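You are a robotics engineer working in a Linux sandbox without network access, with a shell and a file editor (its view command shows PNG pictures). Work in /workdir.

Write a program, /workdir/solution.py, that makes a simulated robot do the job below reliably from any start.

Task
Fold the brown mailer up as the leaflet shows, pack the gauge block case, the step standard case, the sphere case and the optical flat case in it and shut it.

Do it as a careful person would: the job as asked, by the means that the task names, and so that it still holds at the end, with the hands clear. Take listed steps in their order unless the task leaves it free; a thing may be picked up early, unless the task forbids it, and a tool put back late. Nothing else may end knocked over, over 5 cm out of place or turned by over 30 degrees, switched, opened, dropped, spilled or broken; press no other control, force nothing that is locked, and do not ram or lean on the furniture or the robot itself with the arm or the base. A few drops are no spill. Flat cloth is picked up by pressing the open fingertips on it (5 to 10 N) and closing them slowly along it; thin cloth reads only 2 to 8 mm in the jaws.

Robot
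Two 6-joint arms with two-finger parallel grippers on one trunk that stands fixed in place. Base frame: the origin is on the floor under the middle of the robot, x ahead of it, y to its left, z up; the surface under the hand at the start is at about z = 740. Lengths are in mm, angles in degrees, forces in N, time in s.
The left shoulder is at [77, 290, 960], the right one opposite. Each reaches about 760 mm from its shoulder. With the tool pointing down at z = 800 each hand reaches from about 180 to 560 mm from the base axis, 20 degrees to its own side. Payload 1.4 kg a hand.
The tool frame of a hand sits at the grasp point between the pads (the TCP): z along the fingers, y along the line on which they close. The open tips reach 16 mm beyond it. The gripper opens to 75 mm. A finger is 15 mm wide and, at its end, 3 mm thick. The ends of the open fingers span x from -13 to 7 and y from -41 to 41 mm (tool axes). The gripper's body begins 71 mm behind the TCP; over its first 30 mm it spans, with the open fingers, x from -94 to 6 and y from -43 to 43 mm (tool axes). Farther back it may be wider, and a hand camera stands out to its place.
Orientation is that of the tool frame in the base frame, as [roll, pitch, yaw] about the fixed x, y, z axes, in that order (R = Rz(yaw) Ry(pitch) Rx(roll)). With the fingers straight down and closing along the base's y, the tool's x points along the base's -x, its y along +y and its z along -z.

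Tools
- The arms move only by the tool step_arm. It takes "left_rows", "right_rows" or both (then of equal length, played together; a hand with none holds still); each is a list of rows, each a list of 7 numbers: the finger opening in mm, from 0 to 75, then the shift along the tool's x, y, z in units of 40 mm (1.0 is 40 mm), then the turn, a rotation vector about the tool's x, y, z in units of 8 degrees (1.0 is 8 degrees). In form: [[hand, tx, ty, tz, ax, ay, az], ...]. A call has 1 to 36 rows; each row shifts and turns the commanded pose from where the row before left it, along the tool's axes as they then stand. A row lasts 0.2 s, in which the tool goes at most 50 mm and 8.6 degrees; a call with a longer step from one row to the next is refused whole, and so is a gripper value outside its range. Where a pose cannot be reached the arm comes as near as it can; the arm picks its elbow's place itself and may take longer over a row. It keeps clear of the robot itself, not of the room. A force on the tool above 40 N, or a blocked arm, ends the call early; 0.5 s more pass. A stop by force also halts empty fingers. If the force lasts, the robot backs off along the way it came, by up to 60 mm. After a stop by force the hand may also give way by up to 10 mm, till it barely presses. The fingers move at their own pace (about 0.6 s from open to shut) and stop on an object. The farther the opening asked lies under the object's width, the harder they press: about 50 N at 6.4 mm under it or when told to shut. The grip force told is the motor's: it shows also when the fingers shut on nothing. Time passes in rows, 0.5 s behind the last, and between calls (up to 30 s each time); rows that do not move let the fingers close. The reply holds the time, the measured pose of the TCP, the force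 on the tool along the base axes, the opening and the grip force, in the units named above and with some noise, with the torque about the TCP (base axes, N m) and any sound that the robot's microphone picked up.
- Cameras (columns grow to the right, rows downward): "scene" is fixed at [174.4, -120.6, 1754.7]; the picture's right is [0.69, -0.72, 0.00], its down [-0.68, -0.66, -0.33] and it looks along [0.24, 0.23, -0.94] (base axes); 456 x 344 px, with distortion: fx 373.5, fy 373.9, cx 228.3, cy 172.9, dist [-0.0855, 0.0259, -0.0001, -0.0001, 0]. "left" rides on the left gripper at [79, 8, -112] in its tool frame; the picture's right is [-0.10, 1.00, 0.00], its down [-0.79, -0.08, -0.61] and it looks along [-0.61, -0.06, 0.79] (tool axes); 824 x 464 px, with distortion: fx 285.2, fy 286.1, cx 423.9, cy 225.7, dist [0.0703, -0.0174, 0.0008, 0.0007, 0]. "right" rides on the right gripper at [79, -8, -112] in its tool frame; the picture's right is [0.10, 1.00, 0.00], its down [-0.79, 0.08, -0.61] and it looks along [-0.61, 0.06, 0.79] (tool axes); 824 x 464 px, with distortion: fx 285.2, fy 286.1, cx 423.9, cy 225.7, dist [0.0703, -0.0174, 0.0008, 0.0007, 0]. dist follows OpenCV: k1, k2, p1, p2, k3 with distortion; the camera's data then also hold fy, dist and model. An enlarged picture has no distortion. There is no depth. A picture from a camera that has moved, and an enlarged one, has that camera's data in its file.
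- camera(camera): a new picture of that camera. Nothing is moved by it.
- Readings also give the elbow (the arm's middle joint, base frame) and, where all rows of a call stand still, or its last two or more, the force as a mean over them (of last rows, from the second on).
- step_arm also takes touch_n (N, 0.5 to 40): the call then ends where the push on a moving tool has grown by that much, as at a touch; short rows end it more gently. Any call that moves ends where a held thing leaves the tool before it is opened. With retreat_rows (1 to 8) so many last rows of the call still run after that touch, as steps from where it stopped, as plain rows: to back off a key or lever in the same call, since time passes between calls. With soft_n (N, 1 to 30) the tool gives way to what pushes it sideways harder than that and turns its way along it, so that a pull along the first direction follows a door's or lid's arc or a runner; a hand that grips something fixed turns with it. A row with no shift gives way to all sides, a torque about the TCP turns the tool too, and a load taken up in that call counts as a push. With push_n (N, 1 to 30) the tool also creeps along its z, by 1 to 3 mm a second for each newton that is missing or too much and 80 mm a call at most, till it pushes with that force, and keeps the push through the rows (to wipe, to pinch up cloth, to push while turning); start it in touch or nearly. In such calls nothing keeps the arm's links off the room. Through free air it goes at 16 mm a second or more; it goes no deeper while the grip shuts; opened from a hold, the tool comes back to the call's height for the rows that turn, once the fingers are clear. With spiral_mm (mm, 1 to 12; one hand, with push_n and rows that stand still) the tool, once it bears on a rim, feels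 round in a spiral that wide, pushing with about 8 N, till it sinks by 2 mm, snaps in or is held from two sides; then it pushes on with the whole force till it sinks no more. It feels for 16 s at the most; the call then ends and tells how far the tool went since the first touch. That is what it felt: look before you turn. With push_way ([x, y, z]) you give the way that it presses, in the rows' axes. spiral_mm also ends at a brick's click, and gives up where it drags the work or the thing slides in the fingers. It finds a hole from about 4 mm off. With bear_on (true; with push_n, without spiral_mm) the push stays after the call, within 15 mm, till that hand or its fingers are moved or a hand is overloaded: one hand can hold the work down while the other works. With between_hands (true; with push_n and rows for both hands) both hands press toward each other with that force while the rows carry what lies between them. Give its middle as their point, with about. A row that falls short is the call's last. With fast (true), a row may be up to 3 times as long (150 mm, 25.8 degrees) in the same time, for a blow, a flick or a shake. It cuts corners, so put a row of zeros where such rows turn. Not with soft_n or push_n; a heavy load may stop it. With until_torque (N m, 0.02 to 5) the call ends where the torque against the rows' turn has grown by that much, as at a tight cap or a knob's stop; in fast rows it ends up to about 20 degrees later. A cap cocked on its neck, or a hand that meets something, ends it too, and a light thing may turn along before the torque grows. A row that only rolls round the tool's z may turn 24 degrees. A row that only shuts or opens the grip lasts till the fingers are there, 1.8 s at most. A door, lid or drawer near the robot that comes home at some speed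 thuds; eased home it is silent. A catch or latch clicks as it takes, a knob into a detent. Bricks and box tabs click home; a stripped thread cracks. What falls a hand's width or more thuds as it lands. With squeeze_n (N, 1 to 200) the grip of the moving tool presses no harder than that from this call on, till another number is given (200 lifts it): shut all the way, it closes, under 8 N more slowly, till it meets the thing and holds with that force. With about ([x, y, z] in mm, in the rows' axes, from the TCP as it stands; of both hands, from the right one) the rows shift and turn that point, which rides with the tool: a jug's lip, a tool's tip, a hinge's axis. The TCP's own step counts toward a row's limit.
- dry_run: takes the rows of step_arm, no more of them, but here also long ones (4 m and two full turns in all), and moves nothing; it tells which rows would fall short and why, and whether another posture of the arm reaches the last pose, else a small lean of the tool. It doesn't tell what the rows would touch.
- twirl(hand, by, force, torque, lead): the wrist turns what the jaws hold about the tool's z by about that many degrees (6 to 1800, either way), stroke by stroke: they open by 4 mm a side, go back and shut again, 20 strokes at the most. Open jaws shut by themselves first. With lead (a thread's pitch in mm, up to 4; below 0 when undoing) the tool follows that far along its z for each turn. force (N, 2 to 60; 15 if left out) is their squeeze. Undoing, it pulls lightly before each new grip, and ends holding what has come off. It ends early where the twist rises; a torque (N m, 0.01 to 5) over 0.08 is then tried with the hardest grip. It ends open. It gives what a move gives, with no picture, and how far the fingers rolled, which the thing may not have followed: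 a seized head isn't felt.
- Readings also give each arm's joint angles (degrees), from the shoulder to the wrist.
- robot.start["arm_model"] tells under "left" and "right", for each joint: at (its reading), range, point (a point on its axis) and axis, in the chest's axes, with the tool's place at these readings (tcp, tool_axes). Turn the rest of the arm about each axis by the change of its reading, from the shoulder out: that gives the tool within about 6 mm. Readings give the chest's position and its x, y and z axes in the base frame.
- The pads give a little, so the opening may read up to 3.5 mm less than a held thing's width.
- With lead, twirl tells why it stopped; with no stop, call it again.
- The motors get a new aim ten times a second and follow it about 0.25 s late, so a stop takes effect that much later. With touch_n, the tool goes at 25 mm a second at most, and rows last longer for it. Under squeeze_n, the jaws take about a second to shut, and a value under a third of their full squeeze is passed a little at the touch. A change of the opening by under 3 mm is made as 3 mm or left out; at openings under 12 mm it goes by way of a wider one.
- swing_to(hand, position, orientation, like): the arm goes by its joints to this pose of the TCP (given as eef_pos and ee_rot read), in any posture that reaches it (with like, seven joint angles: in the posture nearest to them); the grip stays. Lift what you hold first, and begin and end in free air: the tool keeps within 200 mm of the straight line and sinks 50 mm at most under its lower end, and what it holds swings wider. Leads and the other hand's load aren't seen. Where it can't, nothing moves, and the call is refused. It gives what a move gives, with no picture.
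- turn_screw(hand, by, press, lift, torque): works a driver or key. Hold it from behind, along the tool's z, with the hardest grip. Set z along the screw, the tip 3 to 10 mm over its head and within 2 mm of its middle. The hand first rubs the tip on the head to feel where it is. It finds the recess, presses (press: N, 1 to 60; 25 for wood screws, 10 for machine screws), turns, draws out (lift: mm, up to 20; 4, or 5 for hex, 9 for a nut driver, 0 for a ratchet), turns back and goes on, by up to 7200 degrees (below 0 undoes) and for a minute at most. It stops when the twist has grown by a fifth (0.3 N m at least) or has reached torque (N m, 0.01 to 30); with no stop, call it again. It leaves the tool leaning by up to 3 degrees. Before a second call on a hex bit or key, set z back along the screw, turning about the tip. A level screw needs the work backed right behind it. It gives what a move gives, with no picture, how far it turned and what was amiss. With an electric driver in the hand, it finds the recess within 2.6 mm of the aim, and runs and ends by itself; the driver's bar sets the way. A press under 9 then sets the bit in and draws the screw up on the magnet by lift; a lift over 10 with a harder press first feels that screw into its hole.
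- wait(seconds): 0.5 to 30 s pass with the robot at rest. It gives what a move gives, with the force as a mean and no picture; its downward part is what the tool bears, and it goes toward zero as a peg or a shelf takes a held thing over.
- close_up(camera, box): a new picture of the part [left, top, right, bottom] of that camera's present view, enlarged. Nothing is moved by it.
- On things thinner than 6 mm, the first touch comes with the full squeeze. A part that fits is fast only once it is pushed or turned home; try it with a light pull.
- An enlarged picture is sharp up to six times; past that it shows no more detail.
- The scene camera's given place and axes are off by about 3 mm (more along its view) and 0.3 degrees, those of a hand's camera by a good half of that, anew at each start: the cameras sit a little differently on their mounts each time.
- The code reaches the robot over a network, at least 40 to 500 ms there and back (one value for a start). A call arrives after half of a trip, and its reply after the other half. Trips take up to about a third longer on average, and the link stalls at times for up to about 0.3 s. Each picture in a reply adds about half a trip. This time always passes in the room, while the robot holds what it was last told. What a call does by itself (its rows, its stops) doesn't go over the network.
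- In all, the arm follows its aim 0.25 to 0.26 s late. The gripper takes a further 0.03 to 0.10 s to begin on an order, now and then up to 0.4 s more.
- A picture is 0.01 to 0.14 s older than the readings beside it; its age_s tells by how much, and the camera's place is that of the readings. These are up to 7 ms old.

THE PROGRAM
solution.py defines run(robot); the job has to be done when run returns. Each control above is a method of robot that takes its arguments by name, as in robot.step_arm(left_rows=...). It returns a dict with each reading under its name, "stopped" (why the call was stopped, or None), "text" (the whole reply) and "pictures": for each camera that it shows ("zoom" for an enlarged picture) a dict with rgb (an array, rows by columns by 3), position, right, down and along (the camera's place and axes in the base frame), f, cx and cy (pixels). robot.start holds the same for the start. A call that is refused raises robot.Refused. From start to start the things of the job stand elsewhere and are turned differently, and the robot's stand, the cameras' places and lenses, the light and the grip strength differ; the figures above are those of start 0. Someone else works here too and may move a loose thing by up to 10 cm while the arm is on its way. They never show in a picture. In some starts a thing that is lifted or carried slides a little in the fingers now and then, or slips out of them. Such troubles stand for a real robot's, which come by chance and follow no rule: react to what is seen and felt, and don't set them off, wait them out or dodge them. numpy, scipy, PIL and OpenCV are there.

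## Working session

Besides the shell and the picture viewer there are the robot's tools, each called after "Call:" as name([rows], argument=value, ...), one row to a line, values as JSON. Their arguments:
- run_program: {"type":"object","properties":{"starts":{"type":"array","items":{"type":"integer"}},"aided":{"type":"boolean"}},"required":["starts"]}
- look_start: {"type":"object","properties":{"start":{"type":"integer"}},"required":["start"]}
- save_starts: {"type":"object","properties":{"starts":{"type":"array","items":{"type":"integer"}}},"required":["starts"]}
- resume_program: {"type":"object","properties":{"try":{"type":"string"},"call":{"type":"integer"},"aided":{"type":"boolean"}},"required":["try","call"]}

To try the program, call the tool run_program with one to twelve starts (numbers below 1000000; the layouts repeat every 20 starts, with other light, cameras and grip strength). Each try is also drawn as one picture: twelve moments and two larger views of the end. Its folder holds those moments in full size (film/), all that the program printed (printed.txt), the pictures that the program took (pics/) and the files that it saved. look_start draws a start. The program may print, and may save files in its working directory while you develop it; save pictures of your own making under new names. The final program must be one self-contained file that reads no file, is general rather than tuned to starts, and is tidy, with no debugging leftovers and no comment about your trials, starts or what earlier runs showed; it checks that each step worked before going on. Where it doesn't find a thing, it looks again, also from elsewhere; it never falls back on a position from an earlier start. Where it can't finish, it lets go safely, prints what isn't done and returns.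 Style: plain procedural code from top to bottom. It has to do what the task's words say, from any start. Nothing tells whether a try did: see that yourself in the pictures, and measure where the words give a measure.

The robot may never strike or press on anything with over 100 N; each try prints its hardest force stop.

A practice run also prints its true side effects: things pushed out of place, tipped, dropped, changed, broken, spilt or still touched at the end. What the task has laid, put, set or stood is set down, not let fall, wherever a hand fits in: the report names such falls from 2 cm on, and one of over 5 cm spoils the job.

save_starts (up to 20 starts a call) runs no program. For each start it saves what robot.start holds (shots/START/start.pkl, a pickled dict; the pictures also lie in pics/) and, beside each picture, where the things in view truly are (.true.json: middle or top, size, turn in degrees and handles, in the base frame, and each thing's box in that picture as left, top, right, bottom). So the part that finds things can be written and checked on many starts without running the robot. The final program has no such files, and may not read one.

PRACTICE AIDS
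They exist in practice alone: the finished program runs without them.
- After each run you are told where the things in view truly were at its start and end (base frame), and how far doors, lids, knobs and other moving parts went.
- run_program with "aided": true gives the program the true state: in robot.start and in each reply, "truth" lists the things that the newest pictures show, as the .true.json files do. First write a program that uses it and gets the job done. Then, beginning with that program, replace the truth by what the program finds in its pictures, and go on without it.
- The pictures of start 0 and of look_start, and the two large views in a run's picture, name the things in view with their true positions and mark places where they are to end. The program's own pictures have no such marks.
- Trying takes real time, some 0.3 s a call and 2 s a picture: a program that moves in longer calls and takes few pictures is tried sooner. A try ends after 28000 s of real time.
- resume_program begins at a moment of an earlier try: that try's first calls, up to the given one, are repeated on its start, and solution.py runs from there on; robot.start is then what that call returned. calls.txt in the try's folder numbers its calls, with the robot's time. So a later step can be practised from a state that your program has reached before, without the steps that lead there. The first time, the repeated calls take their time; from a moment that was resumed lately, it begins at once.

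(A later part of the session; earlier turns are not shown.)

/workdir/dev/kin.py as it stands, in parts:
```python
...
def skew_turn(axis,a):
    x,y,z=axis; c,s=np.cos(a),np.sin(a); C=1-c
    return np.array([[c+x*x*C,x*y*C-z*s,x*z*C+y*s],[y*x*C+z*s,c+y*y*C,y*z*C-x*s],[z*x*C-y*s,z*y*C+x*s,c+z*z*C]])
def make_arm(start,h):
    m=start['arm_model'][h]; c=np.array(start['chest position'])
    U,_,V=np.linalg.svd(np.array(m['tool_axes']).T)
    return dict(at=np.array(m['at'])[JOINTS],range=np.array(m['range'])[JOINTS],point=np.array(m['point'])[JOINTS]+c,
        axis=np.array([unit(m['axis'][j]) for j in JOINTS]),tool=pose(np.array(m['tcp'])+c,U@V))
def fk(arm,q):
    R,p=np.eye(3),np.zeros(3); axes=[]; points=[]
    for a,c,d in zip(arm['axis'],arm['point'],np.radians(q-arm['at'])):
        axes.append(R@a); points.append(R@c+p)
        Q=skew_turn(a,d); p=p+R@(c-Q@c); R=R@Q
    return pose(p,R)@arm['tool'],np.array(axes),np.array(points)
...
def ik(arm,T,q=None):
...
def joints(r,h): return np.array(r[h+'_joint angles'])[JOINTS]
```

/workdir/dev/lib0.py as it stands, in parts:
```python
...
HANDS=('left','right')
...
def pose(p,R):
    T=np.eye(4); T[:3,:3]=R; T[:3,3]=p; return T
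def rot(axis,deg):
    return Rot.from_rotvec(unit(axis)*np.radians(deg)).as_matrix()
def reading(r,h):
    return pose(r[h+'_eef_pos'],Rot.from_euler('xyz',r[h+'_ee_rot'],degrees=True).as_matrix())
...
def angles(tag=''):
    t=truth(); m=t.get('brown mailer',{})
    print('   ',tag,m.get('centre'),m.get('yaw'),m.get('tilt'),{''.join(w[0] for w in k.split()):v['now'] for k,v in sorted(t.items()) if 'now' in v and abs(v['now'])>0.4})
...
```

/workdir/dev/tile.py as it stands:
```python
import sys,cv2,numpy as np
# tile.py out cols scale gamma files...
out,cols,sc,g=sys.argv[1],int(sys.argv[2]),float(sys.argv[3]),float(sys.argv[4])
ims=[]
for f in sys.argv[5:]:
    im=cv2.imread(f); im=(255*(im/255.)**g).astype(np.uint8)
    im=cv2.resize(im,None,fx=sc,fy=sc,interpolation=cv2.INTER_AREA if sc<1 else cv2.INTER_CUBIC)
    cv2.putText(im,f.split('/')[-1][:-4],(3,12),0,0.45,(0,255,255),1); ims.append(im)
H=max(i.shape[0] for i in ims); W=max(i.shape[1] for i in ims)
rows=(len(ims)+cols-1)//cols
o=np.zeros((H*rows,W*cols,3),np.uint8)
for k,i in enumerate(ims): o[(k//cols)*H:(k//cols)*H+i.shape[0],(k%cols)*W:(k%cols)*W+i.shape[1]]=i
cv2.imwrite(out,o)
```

Call:
run_program(starts=[0,3,7], aided=true)

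```text
start 0: the program ran to its end; ended at 185 s after 136 calls; force stops 0; side effects: none; picture: runs/010_start0/film.png
truly, at the start (base frame, mm): brown mailer middle [403.0, 18.0, 741.0], turned -92.0 degrees; gauge block case middle [297.0, 298.0, 750.0], turned -86.0 degrees; brown mailer inside top [407.0, 18.0, 743.0], turned -92.0 degrees; step standard case middle [411.0, 315.0, 749.0], turned 153.0 degrees; sphere case middle [566.0, -237.0, 752.0], turned 96.0 degrees; optical flat case middle [372.0, -298.0, 749.0], turned -82.0 degrees; brown mailer right front ear middle [317.0, -87.0, 741.0], turned to -0.0 degrees (shut 90.0, open 0.0); brown mailer right wall top middle [397.0, -132.0, 741.0], turned to 0.0 degrees (shut 90.0, open 0.0); brown mailer right inner wall middle [395.0, -163.0, 741.0], turned to 0.0 degrees (shut 90.0, open 0.0); brown mailer right outer wall middle [398.0, -99.0, 741.0], turned to -0.0 degrees (shut 90.0, open 0.0); brown mailer left front ear middle [326.0, 130.0, 741.0], turned to -0.0 degrees (shut 90.0, open 0.0); brown mailer front wall middle [321.0, 22.0, 741.0], turned to 0.0 degrees (shut 90.0, open 0.0); brown mailer left outer wall middle [408.0, 136.0, 741.0], turned to -0.0 degrees (shut 90.0, open 0.0); brown mailer left wall top middle [410.0, 168.0, 741.0], turned to 0.0 degrees (shut 90.0, open 0.0); brown mailer left inner wall middle [411.0, 200.0, 741.0], turned to 0.0 degrees (shut 90.0, open 0.0); brown mailer right back ear middle [480.0, -94.0, 741.0], turned to 0.0 degrees (shut 90.0, open 0.0)
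truly, at the end (base frame, mm): brown mailer middle [403.0, 18.0, 741.0], turned -92.0 degrees; gauge block case middle [297.0, 298.0, 750.0], turned -86.0 degrees; brown mailer inside top [407.0, 18.0, 743.0], turned -92.0 degrees; step standard case middle [411.0, 315.0, 749.0], turned 153.0 degrees; sphere case middle [566.0, -237.0, 752.0], turned 96.0 degrees; optical flat case middle [372.0, -298.0, 749.0], turned -82.0 degrees; blue lens middle [365.0, -420.0, 750.0], turned -90.0 degrees; scratched gold lens middle [345.0, -500.0, 750.0], turned -90.0 degrees; red stop ring middle [445.0, -420.0, 750.0], turned -90.0 degrees; probe hood middle [535.0, -420.0, 772.0], turned -90.0 degrees; brown mailer left inner wall middle [411.0, 200.0, 741.0], turned to 0.0 degrees (shut 90.0, open 0.0); brown mailer right inner wall middle [395.0, -163.0, 741.0], turned to 0.0 degrees (shut 90.0, open 0.0); brown mailer left wall top middle [410.0, 168.0, 741.0], turned to 0.0 degrees (shut 90.0, open 0.0); brown mailer left front ear middle [326.0, 130.0, 741.0], turned to -0.0 degrees (shut 90.0, open 0.0); brown mailer right wall top middle [397.0, -132.0, 741.0], turned to 0.0 degrees (shut 90.0, open 0.0); brown mailer left outer wall middle [408.0, 136.0, 741.0], turned to -0.0 degrees (shut 90.0, open 0.0)
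truly, parts that move: brown mailer right front ear turns from 90 (shut) to 0 (open) degrees: -0 at the start, -0 to -0 on the way, -0 at the end; brown mailer right wall top turns from 90 (shut) to 0 (open) degrees: 0 at the start, 0 to 0 on the way, 0 at the end; brown mailer right inner wall turns from 90 (shut) to 0 (open) degrees: 0 at the start, 0 to 0 on the way, 0 at the end; brown mailer right outer wall turns from 90 (shut) to 0 (open) degrees: -0 at the start, -0 to -0 on the way, -0 at the end; brown mailer left front ear turns from 90 (shut) to 0 (open) degrees: -0 at the start, -0 to -0 on the way, -0 at the end; brown mailer front wall turns from 90 (shut) to 0 (open) degrees: 0 at the start, 0 to 0 on the way, 0 at the end; brown mailer left outer wall turns from 90 (shut) to 0 (open) degrees: -0 at the start, -0 to -0 on the way, -0 at the end; brown mailer left wall top turns from 90 (shut) to 0 (open) degrees: 0 at the start, 0 to 0 on the way, 0 at the end

start 3: the program ran to its end; ended at 156 s after 136 calls; force stops 0; side effects: none; picture: runs/010_start3/film.png
truly, at the start (base frame, mm): brown mailer middle [445.0, 115.0, 741.0], turned -96.0 degrees; gauge block case middle [659.0, 395.0, 750.0], turned -16.0 degrees; brown mailer inside top [449.0, 115.0, 743.0], turned -96.0 degrees; step standard case middle [413.0, 425.0, 749.0], turned -99.0 degrees; sphere case middle [526.0, -109.0, 752.0], turned -178.0 degrees; optical flat case middle [415.0, -254.0, 749.0], turned -116.0 degrees; brown mailer right front ear middle [353.0, 16.0, 741.0], turned to -0.0 degrees (shut 90.0, open 0.0); brown mailer left front ear middle [376.0, 232.0, 741.0], turned to -0.0 degrees (shut 90.0, open 0.0); brown mailer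 right inner wall middle [426.0, -66.0, 741.0], turned to 0.0 degrees (shut 90.0, open 0.0); brown mailer right wall top middle [429.0, -34.0, 741.0], turned to 0.0 degrees (shut 90.0, open 0.0); brown mailer right outer wall middle [433.0, -2.0, 741.0], turned to -0.0 degrees (shut 90.0, open 0.0); brown mailer front wall middle [363.0, 124.0, 741.0], turned to 0.0 degrees (shut 90.0, open 0.0); brown mailer left outer wall middle [458.0, 232.0, 741.0], turned to -0.0 degrees (shut 90.0, open 0.0); brown mailer left wall top middle [461.0, 264.0, 741.0], turned to 0.0 degrees (shut 90.0, open 0.0); brown mailer left inner wall middle [465.0, 296.0, 741.0], turned to 0.0 degrees (shut 90.0, open 0.0); brown mailer right back ear middle [515.0, -2.0, 741.0], turned to 0.0 degrees (shut 90.0, open 0.0)
truly, at the end (base frame, mm): brown mailer middle [445.0, 115.0, 741.0], turned -96.0 degrees; gauge block case middle [659.0, 395.0, 750.0], turned -16.0 degrees; brown mailer inside top [449.0, 115.0, 743.0], turned -96.0 degrees; step standard case middle [413.0, 425.0, 749.0], turned -99.0 degrees; sphere case middle [526.0, -109.0, 752.0], turned -178.0 degrees; optical flat case middle [415.0, -254.0, 749.0], turned -116.0 degrees; scratched gold lens middle [395.0, -450.0, 750.0], turned -90.0 degrees; blue lens middle [415.0, -370.0, 750.0], turned -90.0 degrees; brown mailer left front ear middle [376.0, 232.0, 741.0], turned to -0.0 degrees (shut 90.0, open 0.0); red stop ring middle [495.0, -370.0, 750.0], turned -90.0 degrees; brown mailer left inner wall middle [465.0, 296.0, 741.0], turned to 0.0 degrees (shut 90.0, open 0.0); brown mailer left wall top middle [461.0, 264.0, 741.0], turned to 0.0 degrees (shut 90.0, open 0.0); brown mailer left outer wall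 middle [458.0, 232.0, 741.0], turned to -0.0 degrees (shut 90.0, open 0.0); brown mailer front wall middle [363.0, 124.0, 741.0], turned to 0.0 degrees (shut 90.0, open 0.0); probe hood middle [585.0, -370.0, 772.0], turned -90.0 degrees; brown mailer left back ear middle [538.0, 214.0, 741.0], turned to 0.0 degrees (shut 90.0, open 0.0)
truly, parts that move: brown mailer right front ear turns from 90 (shut) to 0 (open) degrees: -0 at the start, -0 to -0 on the way, -0 at the end; brown mailer left front ear turns from 90 (shut) to 0 (open) degrees: -0 at the start, -0 to -0 on the way, -0 at the end; brown mailer right inner wall turns from 90 (shut) to 0 (open) degrees: 0 at the start, 0 to 0 on the way, 0 at the end; brown mailer right wall top turns from 90 (shut) to 0 (open) degrees: 0 at the start, 0 to 0 on the way, 0 at the end; brown mailer right outer wall turns from 90 (shut) to 0 (open) degrees: -0 at the start, -0 to -0 on the way, -0 at the end; brown mailer front wall turns from 90 (shut) to 0 (open) degrees: 0 at the start, 0 to 0 on the way, 0 at the end; brown mailer left outer wall turns from 90 (shut) to 0 (open) degrees: -0 at the start, -0 to -0 on the way, -0 at the end; brown mailer left wall top turns from 90 (shut) to 0 (open) degrees: 0 at the start, 0 to 0 on the way, 0 at the end

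start 7: the program ran to its end; ended at 172 s after 136 calls; force stops 0; side effects: none; picture: runs/010_start7/film.png
truly, at the start (base frame, mm): brown mailer middle [309.0, 15.0, 741.0], turned -68.0 degrees; gauge block case middle [275.0, 268.0, 750.0], turned -159.0 degrees; brown mailer inside top [312.0, 16.0, 743.0], turned -68.0 degrees; step standard case middle [410.0, 301.0, 749.0], turned -40.0 degrees; sphere case middle [494.0, -179.0, 752.0], turned 74.0 degrees; optical flat case middle [297.0, -245.0, 749.0], turned 89.0 degrees; brown mailer left back ear middle [343.0, 146.0, 741.0], turned to 0.0 degrees (shut 90.0, open 0.0); brown mailer right front ear middle [274.0, -117.0, 741.0], turned to -0.0 degrees (shut 90.0, open 0.0); brown mailer right outer wall middle [353.0, -94.0, 741.0], turned to -0.0 degrees (shut 90.0, open 0.0); brown mailer right wall top middle [365.0, -124.0, 741.0], turned to 0.0 degrees (shut 90.0, open 0.0); brown mailer left lid wing middle [424.0, 168.0, 741.0], turned to 0.0 degrees (shut 90.0, open 0.0); brown mailer right inner wall middle [377.0, -153.0, 741.0], turned to 0.0 degrees (shut 90.0, open 0.0); brown mailer left outer wall middle [264.0, 124.0, 741.0], turned to -0.0 degrees (shut 90.0, open 0.0); brown mailer left wall top middle [252.0, 153.0, 741.0], turned to 0.0 degrees (shut 90.0, open 0.0); brown mailer back wall middle [386.0, 46.0, 741.0], turned to -0.0 degrees (shut 90.0, open 0.0); brown mailer left inner wall middle [240.0, 183.0, 741.0], turned to 0.0 degrees (shut 90.0, open 0.0)
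truly, at the end (base frame, mm): brown mailer middle [309.0, 15.0, 741.0], turned -68.0 degrees; gauge block case middle [275.0, 268.0, 750.0], turned -159.0 degrees; brown mailer inside top [312.0, 16.0, 743.0], turned -68.0 degrees; step standard case middle [410.0, 301.0, 749.0], turned -40.0 degrees; sphere case middle [494.0, -179.0, 752.0], turned 74.0 degrees; optical flat case middle [297.0, -245.0, 749.0], turned 89.0 degrees; blue lens middle [265.0, -470.0, 750.0], turned -90.0 degrees; red stop ring middle [345.0, -470.0, 750.0], turned -90.0 degrees; scratched gold lens middle [245.0, -550.0, 750.0], turned -90.0 degrees; probe hood middle [435.0, -470.0, 772.0], turned -90.0 degrees; brown mailer left inner wall middle [240.0, 183.0, 741.0], turned to 0.0 degrees (shut 90.0, open 0.0); brown mailer left wall top middle [252.0, 153.0, 741.0], turned to 0.0 degrees (shut 90.0, open 0.0); brown mailer left back ear middle [343.0, 146.0, 741.0], turned to 0.0 degrees (shut 90.0, open 0.0); brown mailer right inner wall middle [377.0, -153.0, 741.0], turned to 0.0 degrees (shut 90.0, open 0.0); brown mailer left outer wall middle [264.0, 124.0, 741.0], turned to -0.0 degrees (shut 90.0, open 0.0); brown mailer right front ear middle [274.0, -117.0, 741.0], turned to -0.0 degrees (shut 90.0, open 0.0)
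truly, parts that move: brown mailer left back ear turns from 90 (shut) to 0 (open) degrees: 0 at the start, 0 to 0 on the way, 0 at the end; brown mailer right front ear turns from 90 (shut) to 0 (open) degrees: -0 at the start, -0 to -0 on the way, -0 at the end; brown mailer right outer wall turns from 90 (shut) to 0 (open) degrees: -0 at the start, -0 to -0 on the way, -0 at the end; brown mailer right wall top turns from 90 (shut) to 0 (open) degrees: 0 at the start, 0 to 0 on the way, 0 at the end; brown mailer left lid wing turns from 90 (shut) to 0 (open) degrees: 0 at the start, 0 to 0 on the way, 0 at the end; brown mailer right inner wall turns from 90 (shut) to 0 (open) degrees: 0 at the start, 0 to 0 on the way, 0 at the end; brown mailer left outer wall turns from 90 (shut) to 0 (open) degrees: -0 at the start, -0 to -0 on the way, -0 at the end; brown mailer left wall top turns from 90 (shut) to 0 (open) degrees: 0 at the start, 0 to 0 on the way, 0 at the end
```

```bash
cd /workdir; python3 - <<'EOF'
import cv2,numpy as np
np.set_printoptions(precision=1,suppress=True,linewidth=220)
im=cv2.imread('pics/blank_raw.png').astype(np.float32)+1
a=np.log(cv2.GaussianBlur(im[...,2],(0,0),1)/cv2.GaussianBlur(im[...,0],(0,0),1))
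m=(a>0.05).astype(np.uint8)
cs,h=cv2.findContours(m,cv2.RETR_CCOMP,cv2.CHAIN_APPROX_NONE)
c=max(cs,key=cv2.contourArea)
slots=[x for x in cs if 500<cv2.contourArea(x)<1500]
cen=np.array([x[:,0].mean(0) for x in slots]); print(cen)
o=cen.mean(0); 
L=cen[cen[:,0]<o[0]].mean(0); R=cen[cen[:,0]>o[0]].mean(0); th=np.arctan2(*(R-L)[::-1]); print(np.degrees(th))
def tom(p):
    d=(p-o)/3; x=d[:,0]*np.cos(th)+d[:,1]*np.sin(th); y=-d[:,0]*np.sin(th)+d[:,1]*np.cos(th)
    return np.stack([-y,-x],1)
p=tom(cv2.approxPolyDP(c,1.6,True)[:,0].astype(float))
print(' '.join('(%.1f,%.1f)'%tuple(q) for q in p))
for s in slots: q=tom(s[:,0].astype(float)); print(q.min(0),q.max(0))
EOF
```

```text
[[976.6 972. ]
 [488.  970. ]
 [977.1 802.8]
 [488.4 801.5]]
0.19537003317260296
(266.3,58.4) (262.0,65.1) (254.6,70.4) (247.3,72.0) (217.9,71.9) (216.6,72.9) (216.6,76.2) (215.6,77.2) (209.9,77.6) (207.2,83.2) (193.1,123.5) (191.1,125.5) (159.4,125.4) (147.5,118.7) (134.5,109.3) (125.2,100.3) (119.5,92.6) (115.9,84.6) (115.3,78.6) (113.3,77.2) (112.3,78.2) (112.2,83.6) (109.2,86.2) (107.5,109.9) (93.4,134.2) (61.4,134.0) (57.1,129.4) (57.2,85.7) (55.2,85.0) (53.6,88.4) (55.2,97.7) (54.7,146.0) (51.7,146.3) (50.7,147.3) (47.5,208.0) (39.5,208.0) (36.8,210.6) (35.1,209.6) (21.8,209.6) (19.8,210.6) (16.8,207.9) (-17.9,208.1) (-19.9,210.4) (-21.9,209.4) (-34.9,209.4) (-36.5,210.4) (-38.9,208.0) (-47.5,207.7) (-50.6,147.3) (-51.6,146.3) (-54.3,146.3) (-55.0,144.0) (-54.8,92.7) (-53.8,90.0) (-54.4,86.0) (-55.4,85.0) (-57.4,86.0) (-57.3,129.6) (-57.9,131.0) (-61.3,134.0) (-93.3,133.9) (-107.5,108.8) (-109.1,85.8) (-110.8,84.8) (-111.3,32.8) (-111.2,11.8) (-110.5,10.8) (-106.2,9.8) (-102.5,6.5) (-100.1,0.2) (-101.8,-5.8) (-105.4,-9.5) (-111.1,-11.9) (-111.2,-82.9) (-110.9,-84.9) (-108.8,-86.9) (-107.4,-109.2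) (-93.4,-133.8) (-61.0,-133.7) (-57.4,-129.7) (-57.5,-86.0) (-56.2,-85.0) (-54.5,-86.0) (-53.5,-88.7) (-55.2,-94.7) (-54.6,-146.3) (-52.0,-146.3) (-50.6,-147.7) (-47.8,-207.7) (-38.8,-208.0) (-36.4,-210.6) (-35.4,-210.6) (-35.1,-209.6) (-29.4,-209.3) (-21.1,-209.6) (-20.8,-210.6) (-19.8,-210.6) (-16.8,-207.9) (17.6,-208.1) (19.9,-210.8) (21.2,-209.4) (34.6,-209.4) (36.6,-210.7) (38.9,-208.0) (47.2,-208.0) (47.9,-207.3) (50.7,-147.3) (52.4,-146.3) (54.0,-146.6) (55.0,-145.6) (55.2,-94.6) (53.8,-88.0) (55.1,-85.3) (56.8,-85.3) (57.5,-86.3) (57.3,-130.0) (61.3,-134.0) (93.3,-133.8) (107.6,-109.8) (109.1,-86.1) (112.1,-83.8) (112.1,-78.4) (113.1,-77.4) (115.1,-78.4) (115.8,-84.4) (119.5,-92.8) (125.5,-100.7) (134.2,-109.0) (158.3,-125.0) (192.3,-124.8) (209.8,-77.8) (215.5,-77.4) (216.8,-75.8) (216.8,-72.8) (217.8,-71.8) (244.8,-72.0) (254.1,-70.3) (261.4,-65.6) (266.4,-58.3) (268.0,-49.9) (268.0,49.8)
[-39.9 -84.3] [-16.5 -78.6]
[-39.8  78.7] [-16.4  84.1]
[ 16.5 -84.4] [ 39.8 -78.7]
[16.6 78.6] [39.9 84.3]
```

```bash
cd /workdir; cat > dev/card.py <<'EOF'
THICK=3.0
def both_sides(half):
    return half+[(u,-v) for u,v in half[::-1]]
def make_panels():
    """Each panel: its parent, a point of its crease, the way out from the crease, and its outline in the flat blank."""
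    P={'floor':(None,(0,0),(1,0),both_sides([(-54,88.2),(54,88.2)])),
       'front':('floor',(-54,0),(-1,0),both_sides([(-100.3,0.1),(-102.3,6.3),(-106,9.8),(-111.1,11.2),(-111.1,85),(-54,85)])),
       'back':('floor',(54,0),(1,0),both_sides([(54,85),(112.2,85)])),
       'lid':('back',(112,0),(1,0),both_sides([(112.2,77.3),(216.7,77.3)])),
       'tuck':('lid',(216.5,0),(1,0),both_sides([(216.7,72),(246,72),(254.4,70.3),(261.7,65.4),(266.3,58.4),(268.1,50)]))}
    ear=[(57.3,85),(57.3,129.9),(61.3,134),(93.4,134),(107.5,109.5),(109.2,85)]
    parts={'front ear':('front',85,[(-u,v) for u,v in ear]),'back ear':('back',85,ear),
       'outer':('floor',88.2,[(-53.8,88.2),(-55.1,95),(-55,146.3),(55,146.3),(55.1,95),(53.8,88.2)]),
       'top':('outer',146.3,[(-51,146.3),(-50.5,153),(50.5,153),(51,146.3)]),
       'inner':('top',153,[(-50.5,153),(-47.7,208),(-39,208),(-36.6,210.6),(-19.8,210.6),(-17.3,208),(17.3,208),(19.8,210.6),(36.6,210.6),(39,208),(47.7,208),(50.5,153)]),
       'wing':('lid',77,[(115.1,77.3),(115.9,84.5),(119.5,92.7),(125.3,100.5),(134.4,109.2),(147.5,118.6),(159,125.3),(192.5,125.3),(209.9,77.3)])}
    for side,s in (('left',1),('right',-1)):
        for name,(parent,v,outline) in parts.items():
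            P[side+' '+name]=(parent if parent in P else side+' '+parent,(0,s*v),(0,s),[(a,s*b) for a,b in outline])
    return P
PANELS=make_panels()
NAMES=list(PANELS)
def panel_frames(angles):
    """Where each panel's flat coordinates go, in the mailer's frame, at these crease angles."""
    F={'floor':np.eye(4)}
    for name in NAMES[1:]:
        parent,c,d,_=PANELS[name]
        R=skew_turn((d[1],-d[0],0),np.radians(angles.get(name,0.))); c=np.array([c[0],c[1],THICK/2])
        F[name]=F[parent]@pose(c-R@c,R)
    return F
def make_rim():
    """Points along every panel's rim: place, direction of the rim and the panel's number."""
    pts,dirs,own=[],[],[]
    for k,name in enumerate(NAMES):
        o=np.array(PANELS[name][3],float)
        for a,b in zip(o,np.roll(o,-1,0)):
            L=np.linalg.norm(b-a)
            if L<5: continue
            n=max(1,int(L/5))
            for s in (np.arange(n)+0.5)/n:
                pts.append([*(a+(b-a)*s),0]); dirs.append([*((b-a)/L),0]); own.append(k)
    return np.array(pts),np.array(dirs),np.array(own)
RIM,RIM_DIR,RIM_OWN=make_rim()
def dense(o):
    o=np.array(o,float)
    return np.vstack([np.linspace(a,b,max(1,int(np.linalg.norm(b-a)/15)),endpoint=False) for a,b in zip(o,np.roll(o,-1,0))])
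OUTLINES=[dense(PANELS[n][3]) for n in NAMES]
def carry(T,X): return X@T[:3,:3].T+T[:3,3]
def cam_pose(p):
    U,_,V=np.linalg.svd(np.array([p['right'],p['down'],p['along']],float).T)
    return pose(p['position'],U@V)
def to_pixels(p,Xc):
    z=np.maximum(Xc[...,2],1e-3); x=Xc[...,0]/z; y=Xc[...,1]/z
    if 'dist' in p:
        k1,k2,p1,p2,_=p['dist']; r2=np.minimum(x*x+y*y,3.5); g=1+k1*r2+k2*r2*r2
        x,y=x*g+2*p1*x*y+p2*(r2+2*x*x),y*g+p1*(r2+2*y*y)+2*p2*x*y
    return np.clip(np.stack([p['f']*x+p['cx'],p.get('fy',p['f'])*y+p['cy']],-1),-5000,5000)
def nudge(T,d):
    return T@pose(d[:3],Rot.from_rotvec(np.radians(d[3:])).as_matrix())
def colour_maps(rgb):
    im=cv2.GaussianBlur(rgb.astype(np.float32),(0,0),0.8)+2
    L=np.log(im); warm=L[...,0]-L[...,2]; green=L[...,1]-(L[...,0]+L[...,2])/2; light=im.mean(2)
    bright=light>0.6*np.percentile(light,85)
    cold=np.percentile(warm[bright],15)
    table=bright&(warm<cold+0.12)
    warm=warm-np.median(warm[table]); green=green-np.median(green[table]); light=light/np.median(light[table])
    card=(warm>0.42)&(warm<1.05)&(green>-0.12)&(green<0.16)
    return dict(warm=warm,green=green,light=light,card=card)
def sample(im,q):
    return cv2.remap(im,q[...,0].astype(np.float32),q[...,1].astype(np.float32),cv2.INTER_LINEAR,borderMode=cv2.BORDER_REPLICATE)
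def silhouette(p,C,F):
    """Rim points that lie on the mailer's outline in a picture: their flat places, panels, pixels and outward normals."""
    H,W=p['rgb'].shape[:2]; mask=np.zeros((H,W),np.uint8); Ci=np.linalg.inv(C)
    Ts=np.array([Ci@F[n] for n in NAMES])
    for T,o in zip(Ts,OUTLINES):
        for w in (0,THICK/2,THICK):
            X=carry(T,np.c_[o,np.full(len(o),w)]); X=X[X[:,2]>10]
            if len(X)>2: cv2.fillPoly(mask,[np.round(to_pixels(p,X)*8).astype(np.int32)],1,shift=3)
    T=Ts[RIM_OWN]; at=lambda X: np.einsum('nij,nj->ni',T[:,:3,:3],X)+T[:,:3,3]
    mid=RIM+[0,0,THICK/2]; X=at(mid); q=to_pixels(p,X); t=to_pixels(p,at(mid+RIM_DIR))-q
    size=np.linalg.norm(t,axis=1); n=np.c_[t[:,1],-t[:,0]]/np.maximum(size,1e-6)[:,None]
    ok=(X[:,2]>30)&(np.hypot(X[:,0],X[:,1])<1.7*X[:,2])&(q>5).all(1)&(q<[W-6,H-6]).all(1)&(size>0.25*p['f']/np.maximum(X[:,2],1))
    rise=((to_pixels(p,at(RIM+[0,0,THICK]))-q)*n).sum(1); reach=(np.abs(rise)+2.5)[:,None]
    a,b=[sample(mask,(q+s*reach*n)[None])[0] for s in (1,-1)]
    ok&=a!=b; sign=np.where(a<b,1,-1); n=n*sign[:,None]
    P=RIM.copy(); P[:,2]=np.where(rise*sign>0,THICK,0)
    return P[ok],RIM_OWN[ok],to_pixels(p,at(P))[ok],n[ok]
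def find_edges(maps,q,n,reach):
    """Along each normal, the nearest step from card to lit background."""
    s=np.arange(-reach-3,reach+3.01,0.5); line=q[:,None]+s[None,:,None]*n[:,None]
    warm=sample(maps['warm'],line); light=sample(maps['light'],line); green=sample(maps['green'],line)
    inner,outer=warm[:,:-12],warm[:,12:]; s=s[6:-6]
    slope=warm[:,4:-8]-warm[:,8:-4]
    ok=(inner>0.35)&(outer<0.3)&(inner-outer>0.3)&(light[:,12:]>0.5)&(green[:,:-12]>-0.12)
    k=np.argmax(np.where(ok,slope*(1-0.4*np.abs(s)/reach),-1),1); i=np.arange(len(q)); k=np.clip(k,1,len(s)-2)
    a,b,c=slope[i,k-1],slope[i,k],slope[i,k+1]
    return s[k]+0.5*np.clip(0.5*(a-c)/np.minimum(a-2*b+c,-1e-4),-1,1),ok[i,k]&(b>0.15)
def fit_camera(p,C,F,maps=None,coarse=45):
    maps=maps or colour_maps(p['rgb'])
    place=lambda P,own: np.einsum('nij,nj->ni',np.array([F[n] for n in NAMES])[own][:,:3],np.c_[P,np.ones(len(P))])
    C0=C.copy()
    if coarse:
        P,own,q,n=silhouette(p,C,F)
        card=cv2.GaussianBlur(maps['card'].astype(np.float32),(0,0),3); lit=cv2.GaussianBlur(((maps['warm']<0.3)&(maps['light']>0.5)).astype(np.float32),(0,0),3)
        g=np.arange(-coarse,coarse+1,3.); sh=np.stack(np.meshgrid(g,g),-1).reshape(-1,1,2)
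        score=(sample(card,q-6*n+sh)*sample(lit,q+6*n+sh)).sum(1); d=sh[np.argmax(score),0]
        C=nudge(C,np.array([0,0,0,*np.degrees([d[1]/p['f'],-d[0]/p['f']])*0.85,0]))
    for reach in (16,12,8,6,4,3,3):
        P,own,q,n=silhouette(p,C,F); off,ok=find_edges(maps,q,n,reach)
        if ok.sum()<20: return None,0,0
        X=place(P[ok],own[ok]); n=n[ok]; goal=(q[ok]*n).sum(1)+off[ok]
        res=lambda C: (to_pixels(p,carry(np.linalg.inv(C),X))*n).sum(1)-goal
        for _ in range(3):
            r=res(C); J=np.array([(res(nudge(C,e*0.01))-r)/0.01 for e in np.eye(6)]).T
            w=1/(1+(r/(reach/4))**2)
            C=nudge(C,-np.linalg.solve(J.T@(J*w[:,None])+np.eye(6)*reach*0.02,J.T@(w*r)))
    r=res(C)
    return C,int((np.abs(r)<1).sum()),float(np.median(np.abs(r)))
def draw(p,C,F,gain=1.5):
    im=np.clip(p['rgb']*gain,0,255).astype(np.uint8).copy(); Ci=np.linalg.inv(C)
    for n,o in zip(NAMES,OUTLINES):
        X=carry(Ci@F[n],np.c_[o,np.full(len(o),THICK/2)]); X=X[X[:,2]>10]
        if len(X)>2: cv2.polylines(im,[np.round(to_pixels(p,X)*8).astype(np.int32)],True,(255,255,0),1,cv2.LINE_AA,shift=3)
    return im
EOF
cat > dev/calib1.py <<'EOF'
import sys
exec(open('dev/lib0.py').read()); exec(open('dev/kin.py').read()); exec(open('dev/card.py').read())
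F=panel_frames({})
allout={}
for s in (0,3,7):
    st,data=pickle.load(open(f'runs/010_start{s}/calib.pkl','rb'))
    m=[t for t in st['truth'] if t['name']=='brown mailer'][0]
    M=pose([*m['centre'][:2],740],rot([0,0,1],m['yaw']+90)); out=[]
    for i,(h,r,p,cmd) in enumerate(data):
        C0=np.linalg.inv(M)@cam_pose(p); t=time.time()
        C,n,med=fit_camera(p,C0,F)
        if C is None: print(s,i,h,'fail'); continue
        if h!='scene':
            T=reading(r,h); Tt=M@C@np.linalg.inv(cam_pose(p))@T
            if s==0: print(s,i,h,n,'%.2f'%med,'tcp err',Tt[:3,3]-T[:3,3],'rot(tool)',np.degrees(Rot.from_matrix(T[:3,:3].T@Tt[:3,:3]).as_rotvec()),'%.2fs'%(time.time()-t))
            out.append((h,joints(r,h),T,np.linalg.inv(T)@cam_pose(p),C,n,med,cmd,r[h+'_force'],r[h+'_torque']))
        if s==0: cv2.imwrite(f'pics/c{i}.png',draw(p,C,F)[...,::-1])
    allout[s]=(st,M,out)
pickle.dump(allout,open('dev/calib_fit.pkl','wb'))
EOF
python3 dev/calib1.py | awk 'NR%2==0'; python3 dev/tile.py pics/t.png 2 0.8 1 pics/c1.png pics/c5.png pics/c30.png pics/c36.png
```

```text
0 2 left 139 0.13 tcp err [-4.  -3.5  2.6] rot(tool) [ 0.7 -2.6 -1.3] 0.22s
0 4 left 188 0.11 tcp err [-4.2 -7.6 -2.5] rot(tool) [-0.1 -2.3 -1.7] 0.23s
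0 6 left 186 0.16 tcp err [-4.1 -8.6 -0.8] rot(tool) [ 1.  -2.3 -1.7] 0.25s
0 8 left 200 0.12 tcp err [-2.7 -5.5  3.1] rot(tool) [-2.5 -1.1 -0.9] 0.22s
0 10 left 121 0.11 tcp err [-1.3 -3.2 -0.4] rot(tool) [-2.5 -1.4  0.6] 0.19s
0 12 left 154 0.14 tcp err [-5.1  1.1  6.2] rot(tool) [-0.8 -2.9  0.2] 0.20s
0 14 left 189 0.16 tcp err [ 0.5 -2.6  2.4] rot(tool) [-2.6 -1.3  0.3] 0.20s
0 16 left 164 0.18 tcp err [-2.7 -2.7  1.4] rot(tool) [-1.3 -2.5 -0.2] 0.26s
0 18 left 204 0.13 tcp err [-1.4 -4.9 -1.3] rot(tool) [-0.3 -2.7 -0.9] 0.23s
0 20 left 174 0.16 tcp err [-0.2  1.  -1.3] rot(tool) [-2.  -2.5 -0.1] 0.26s
0 22 left 145 0.10 tcp err [-1.8 -1.6  2.6] rot(tool) [-2.4 -0.5 -1. ] 0.24s
0 24 right 175 0.16 tcp err [-2.   3.2 -2.6] rot(tool) [ 2.2 -2.1 -4.5] 0.24s
0 26 right 183 0.23 tcp err [-1.   2.5  5.1] rot(tool) [ 2.  -2.4 -3.2] 0.18s
0 28 right 137 0.13 tcp err [-3.7  5.9  0.4] rot(tool) [ 2.8 -0.9 -4.3] 0.18s
0 30 right 196 0.17 tcp err [-3.2  3.5  1.5] rot(tool) [ 1.2 -3.1 -3.6] 0.21s
0 32 right 196 0.24 tcp err [4.  1.4 0.3] rot(tool) [ 3.3  0.2 -4.1] 0.16s
0 34 right 169 0.17 tcp err [0.1 6.  2.8] rot(tool) [ 3.3 -1.6 -2.8] 0.22s
0 36 right 247 0.21 tcp err [0.  2.6 4.3] rot(tool) [ 2.2  0.8 -4.1] 0.22s
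0 38 right 149 0.16 tcp err [-3.3  5.6  3.8] rot(tool) [ 2.6 -1.9 -3.1] 0.21s
0 40 right 137 0.15 tcp err [-1.1  5.6  4.6] rot(tool) [ 3.5 -0.6 -3. ] 0.22s
0 42 right 130 0.17 tcp err [-1.2  5.6  3.6] rot(tool) [ 3.4 -0.7 -3.3] 0.21s
0 44 right 125 0.13 tcp err [-3.8  4.9 -2.5] rot(tool) [ 1.1 -3.1 -4.5] 0.25s
```

View /workdir/pics/t.png

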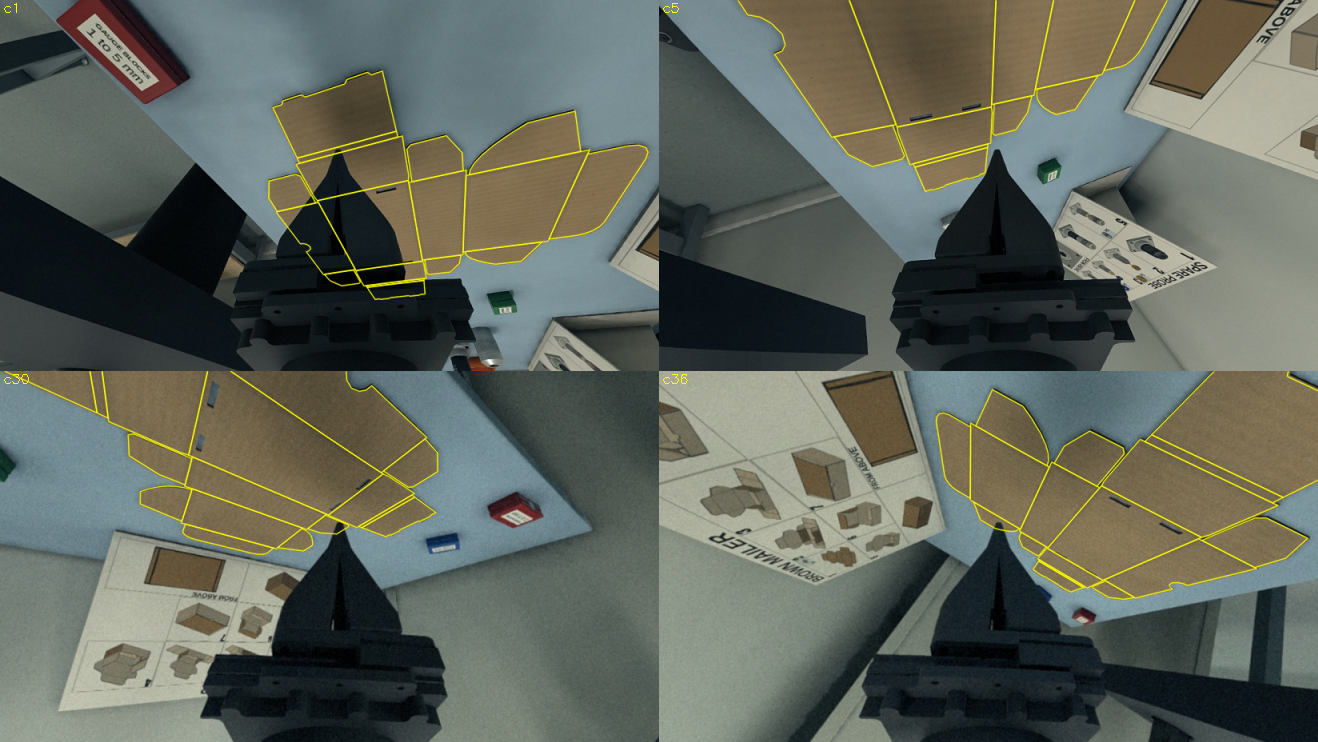

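```bash
cd /workdir; cat > dev/calib2.py <<'EOF'
import sys
exec(open('dev/lib0.py').read()); exec(open('dev/kin.py').read())
from scipy.optimize import least_squares
np.set_printoptions(precision=2,suppress=True,linewidth=200)
allout=pickle.load(open('dev/calib_fit.pkl','rb'))
def grav(arm,q):
    T,ax,pt=fk(arm,q)
    ms=[(1,(pt[1]+pt[2])/2,1.2),(2,(pt[2]+pt[3])/2,1.0),(3,pt[4],0.45),(4,pt[5],0.35),(5,(T@[-44,0,-85,1])[:3],0.7)]
    return np.array([sum(np.cross(c-pt[j],[0,0,-9.81*m])@ax[j] for k,c,m in ms if k>=j) for j in range(6)])/1000
for s,(st,M,out) in allout.items():
  for h in HANDS:
    arm=make_arm(st,h); D=[o for o in out if o[0]==h and o[5]>80]
    # joint-space error per view
    E=[];G=[]
    for _,q,T,TC,C,n,med,cmd,f,tq in D:
        Tt=M@C@np.linalg.inv(TC); q0,_=ik(arm,T,q); q1,_=ik(arm,Tt,q); E.append(q1-q0); G.append(grav(arm,q))
    E=np.array(E); G=np.array(G)
    print(s,h,len(D),'mean',E.mean(0),'sd',E.std(0))
    if s==0:
        for e,g,d in zip(E,G,D): print('   ',e,g,d[1].round())
EOF
python3 dev/calib2.py
```

```text
0 left 22 mean [ 0.85 -2.69  4.19 -4.09  1.22  1.42] sd [0.51 1.23 2.33 1.44 0.45 0.53]
    [ 0.22 -2.35  3.1  -3.72  0.43  1.25] [ 0.    8.81  4.46  0.07  0.05 -0.  ] [ 20.  33.  98.  52.  86. -86.]
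    [ 1.09 -2.82  4.68 -3.93  1.67  1.56] [ 0.   10.95  5.53  0.65 -0.2  -0.  ] [ 32.  42.  71.  51. 108.  44.]
    [ 0.64 -2.47  3.35 -3.88  0.69  1.29] [ 0.    9.3   4.59  0.02  0.04 -0.  ] [ 24.  36.  90.  59.  87. -17.]
    [ 1.51 -0.97  2.04 -2.41  1.34  2.43] [ 0.   10.04  4.97  0.08 -0.3   0.  ] [ 53.  39.  73.  71. 116.  32.]
    [ 1.12 -1.6   2.76 -3.34  1.76  0.99] [ 0.    9.49  5.58  0.93 -0.07  0.  ] [ 48.  29.  95.  30.  96. -40.]
    [ 2.03 -1.    1.49 -1.82  1.24  2.96] [ 0.    7.87  4.53  0.04 -0.29 -0.  ] [ 48.  25. 104.  56. 116.  55.]
    [ 1.37 -2.34  3.96 -3.77  1.77  1.65] [ 0.   10.57  5.55  0.62 -0.13 -0.  ] [ 42.  39.  70.  57. 101.  -9.]
    [ 1.65 -1.9   1.74 -2.13  1.31  2.04] [ 0.    5.98  5.    0.47 -0.13  0.  ] [ 39.   7. 120.  43. 101. -46.]
    [ 0.91 -1.92  3.01 -4.09  1.95  1.52] [ 0.    8.49  5.53  0.72  0.25 -0.  ] [ 44.  22.  96.  44.  67. -46.]
    [ 1.04 -2.1   3.59 -4.48  2.    1.38] [ 0.    9.6   5.49  0.72  0.25 -0.  ] [ 42.  31.  88.  42.  67. -27.]
    [ 1.31 -1.59  1.98 -3.    0.91  1.9 ] [ 0.    7.76  4.88  0.11 -0.03  0.  ] [ 40.  21.  98.  63.  92. -67.]
    [ 0.26 -3.82  4.72 -3.9   1.01  0.75] [ 0.    9.13  5.59  0.88  0.16 -0.  ] [ 9. 26. 96. 34. 75.  1.]
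    [ 0.71 -4.51  8.23 -6.33  1.2   1.12] [ 0.   12.12  5.26  0.31  0.01 -0.  ] [33. 59. 46. 71. 89. 50.]
    [ 0.87 -2.24  2.41 -3.25  1.2   1.35] [ 0.    6.55  4.81  0.51  0.18 -0.  ] [ 30.  12. 121.  35.  74. -44.]
    [ 0.51 -4.58  7.19 -5.72  1.17  1.07] [ 0.   11.11  5.48  0.54  0.19 -0.  ] [17. 44. 61. 62. 73. -6.]
    [ 0.92 -2.6   4.65 -4.53  1.71  1.08] [ 0.   11.26  5.6   0.77  0.02 -0.  ] [38. 45. 72. 44. 88.  2.]
    [ 0.35 -3.31  4.36 -4.07  0.81  1.06] [ 0.    9.28  5.26  0.42  0.1  -0.  ] [ 16.  30.  86.  56.  82. -12.]
    [ 1.1  -1.46  2.48 -3.21  1.48  1.77] [ 0.    9.68  4.88  0.25 -0.06 -0.  ] [48. 37. 88. 53. 95. 25.]
    [ 0.32 -3.1   4.16 -3.84  0.91  0.81] [0.   9.47 5.7  0.93 0.05 0.  ] [ 20.  28.  91.  35.  86. -62.]
    [ 0.11 -6.2  11.59 -8.62  0.87  1.12] [ 0.   12.41  4.93 -0.02  0.19 -0.  ] [ 24.  69.  36.  82.  74. -23.]
    [ 0.13 -2.92  4.53 -5.04  0.39  0.92] [ 0.   10.18  4.61 -0.12  0.22 -0.  ] [ 18.  44.  77.  69.  71. -64.]
    [ 0.54 -3.37  6.11 -4.96  1.05  1.15] [ 0.   12.3   5.34  0.4  -0.12  0.  ] [ 36.  60.  48.  65. 100. -56.]
0 right 22 mean [ 1.75 -2.06  3.47 -3.93  2.7  -1.91] sd [0.3  1.23 2.46 1.32 0.26 0.23]
    [ 1.34 -2.08  3.67 -4.67  2.58 -1.92] [ 0.   10.97  4.6  -0.21  0.24  0.  ] [ 40.  52.  65.  76.  69. -48.]
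    [ 1.66 -2.49  3.92 -4.25  2.53 -1.95] [ 0.   10.09  5.15  0.4   0.25 -0.  ] [18. 38. 82. 52. 68.  3.]
    [ 2.13 -2.29  2.35 -2.79  2.65 -1.6 ] [ 0.    5.43  5.34  0.72 -0.07 -0.  ] [ 28.   1. 124.  37.  97.   1.]
    [ 1.77 -1.24  2.18 -3.34  2.78 -2.2 ] [ 0.    7.6   4.59  1.12 -0.09 -0.  ] [ 43.  22. 127.  -3.  99.  -5.]
    [ 1.53 -2.03  3.68 -3.9   2.47 -1.92] [ 0.   11.79  5.13  0.26 -0.15  0.  ] [ 42.  56.  58.  63. 103. -53.]
    [ 1.73 -7.2  13.98 -9.24  2.86 -2.09] [ 0.   12.76  5.59  0.8   0.18 -0.  ] [ 30.  63.  26.  69.  73. -23.]
    [ 1.71 -1.7   2.6  -3.56  2.49 -1.87] [ 0.    8.77  4.59  0.38 -0.01 -0.  ] [ 31.  31. 104.  37.  90.  -5.]
    [ 2.14 -1.47  2.39 -3.19  3.17 -1.91] [ 0.    8.24  5.42  0.91 -0.05 -0.  ] [ 50.  21. 108.  27.  95.  22.]
    [ 2.28 -2.19  3.39 -3.43  3.07 -1.57] [ 0.    9.93  5.59  0.84 -0.18 -0.  ] [ 30.  33.  87.  37. 107.   8.]
    [ 1.49 -1.99  2.14 -3.06  2.35 -1.97] [ 0.    5.95  4.77  0.31  0.16 -0.  ] [ 26.   8. 121.  46.  76. -51.]
    [ 1.63 -2.12  3.67 -4.42  2.92 -1.76] [ 0.   11.05  4.94  0.01  0.25  0.  ] [45. 50. 59. 77. 68. -9.]
    [ 1.96 -0.97  1.73 -2.87  2.86 -1.6 ] [ 0.    8.6   4.59  0.41 -0.19 -0.  ] [ 53.  30. 106.  36. 106. -19.]
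    [ 1.88 -1.62  2.62 -3.59  2.98 -1.96] [ 0.    9.88  4.94  0.46  0.26 -0.  ] [44. 38. 91. 41. 67.  0.]
    [ 1.1  -1.78  2.82 -3.44  2.05 -2.33] [ 0.    8.71  5.53  1.06  0.22 -0.  ] [ 17.  23. 106.  18.  67. -71.]
    [ 1.92 -1.24  2.22 -3.23  2.76 -1.72] [ 0.    9.88  4.72  0.25 -0.14 -0.  ] [ 54.  40.  89.  48. 102.  -3.]
    [ 1.83 -1.16  2.17 -2.9   2.75 -2.18] [ 0.   10.16  5.54  0.73 -0.23 -0.  ] [ 58.  35.  82.  43. 111. -11.]
    [ 2.03 -1.83  3.29 -4.08  2.53 -1.47] [ 0.   11.14  4.55 -0.23 -0.22  0.  ] [ 39.  55.  64.  74. 109.  14.]
    [ 1.89 -1.14  2.04 -3.16  2.86 -1.97] [ 0.    8.08  5.03  0.7  -0.19 -0.  ] [ 56.  22. 110.  30. 107. -40.]
    [ 1.5  -2.79  5.44 -5.07  2.67 -2.11] [ 0.   12.48  5.59  0.7   0.2  -0.  ] [ 38.  59.  54.  49.  72. -64.]
    [ 1.96 -1.11  2.11 -3.33  2.83 -2.02] [ 0.    7.88  4.96  0.75 -0.12 -0.  ] [ 56.  21. 114.  25. 101. -39.]
    [ 1.2  -2.44  4.35 -4.73  2.3  -2.21] [ 0.   11.21  4.77  0.04  0.36 -0.  ] [ 22.  53.  68.  64.  58. -58.]
    [ 1.93 -2.41  3.67 -4.14  2.89 -1.67] [ 0.   10.34  4.84  0.38  0.27  0.  ] [15. 43. 86. 43. 67. 33.]
3 left 22 mean [ 0.79 -0.43  0.56 -1.02  1.28 -2.05] sd [0.23 0.32 0.61 0.53 0.3  0.23]
3 right 22 mean [-1.34  2.13 -2.34  2.69 -0.56  0.37] sd [0.28 0.56 1.29 0.86 0.35 0.34]
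7 left 21 mean [ 0.45  0.52 -0.36  0.24  3.02  1.05] sd [0.32 0.24 0.5  0.29 0.25 0.38]
7 right 22 mean [-0.73  1.26 -0.75  1.54  1.66  2.76] sd [0.34 0.18 0.54 0.55 0.42 0.45]
```

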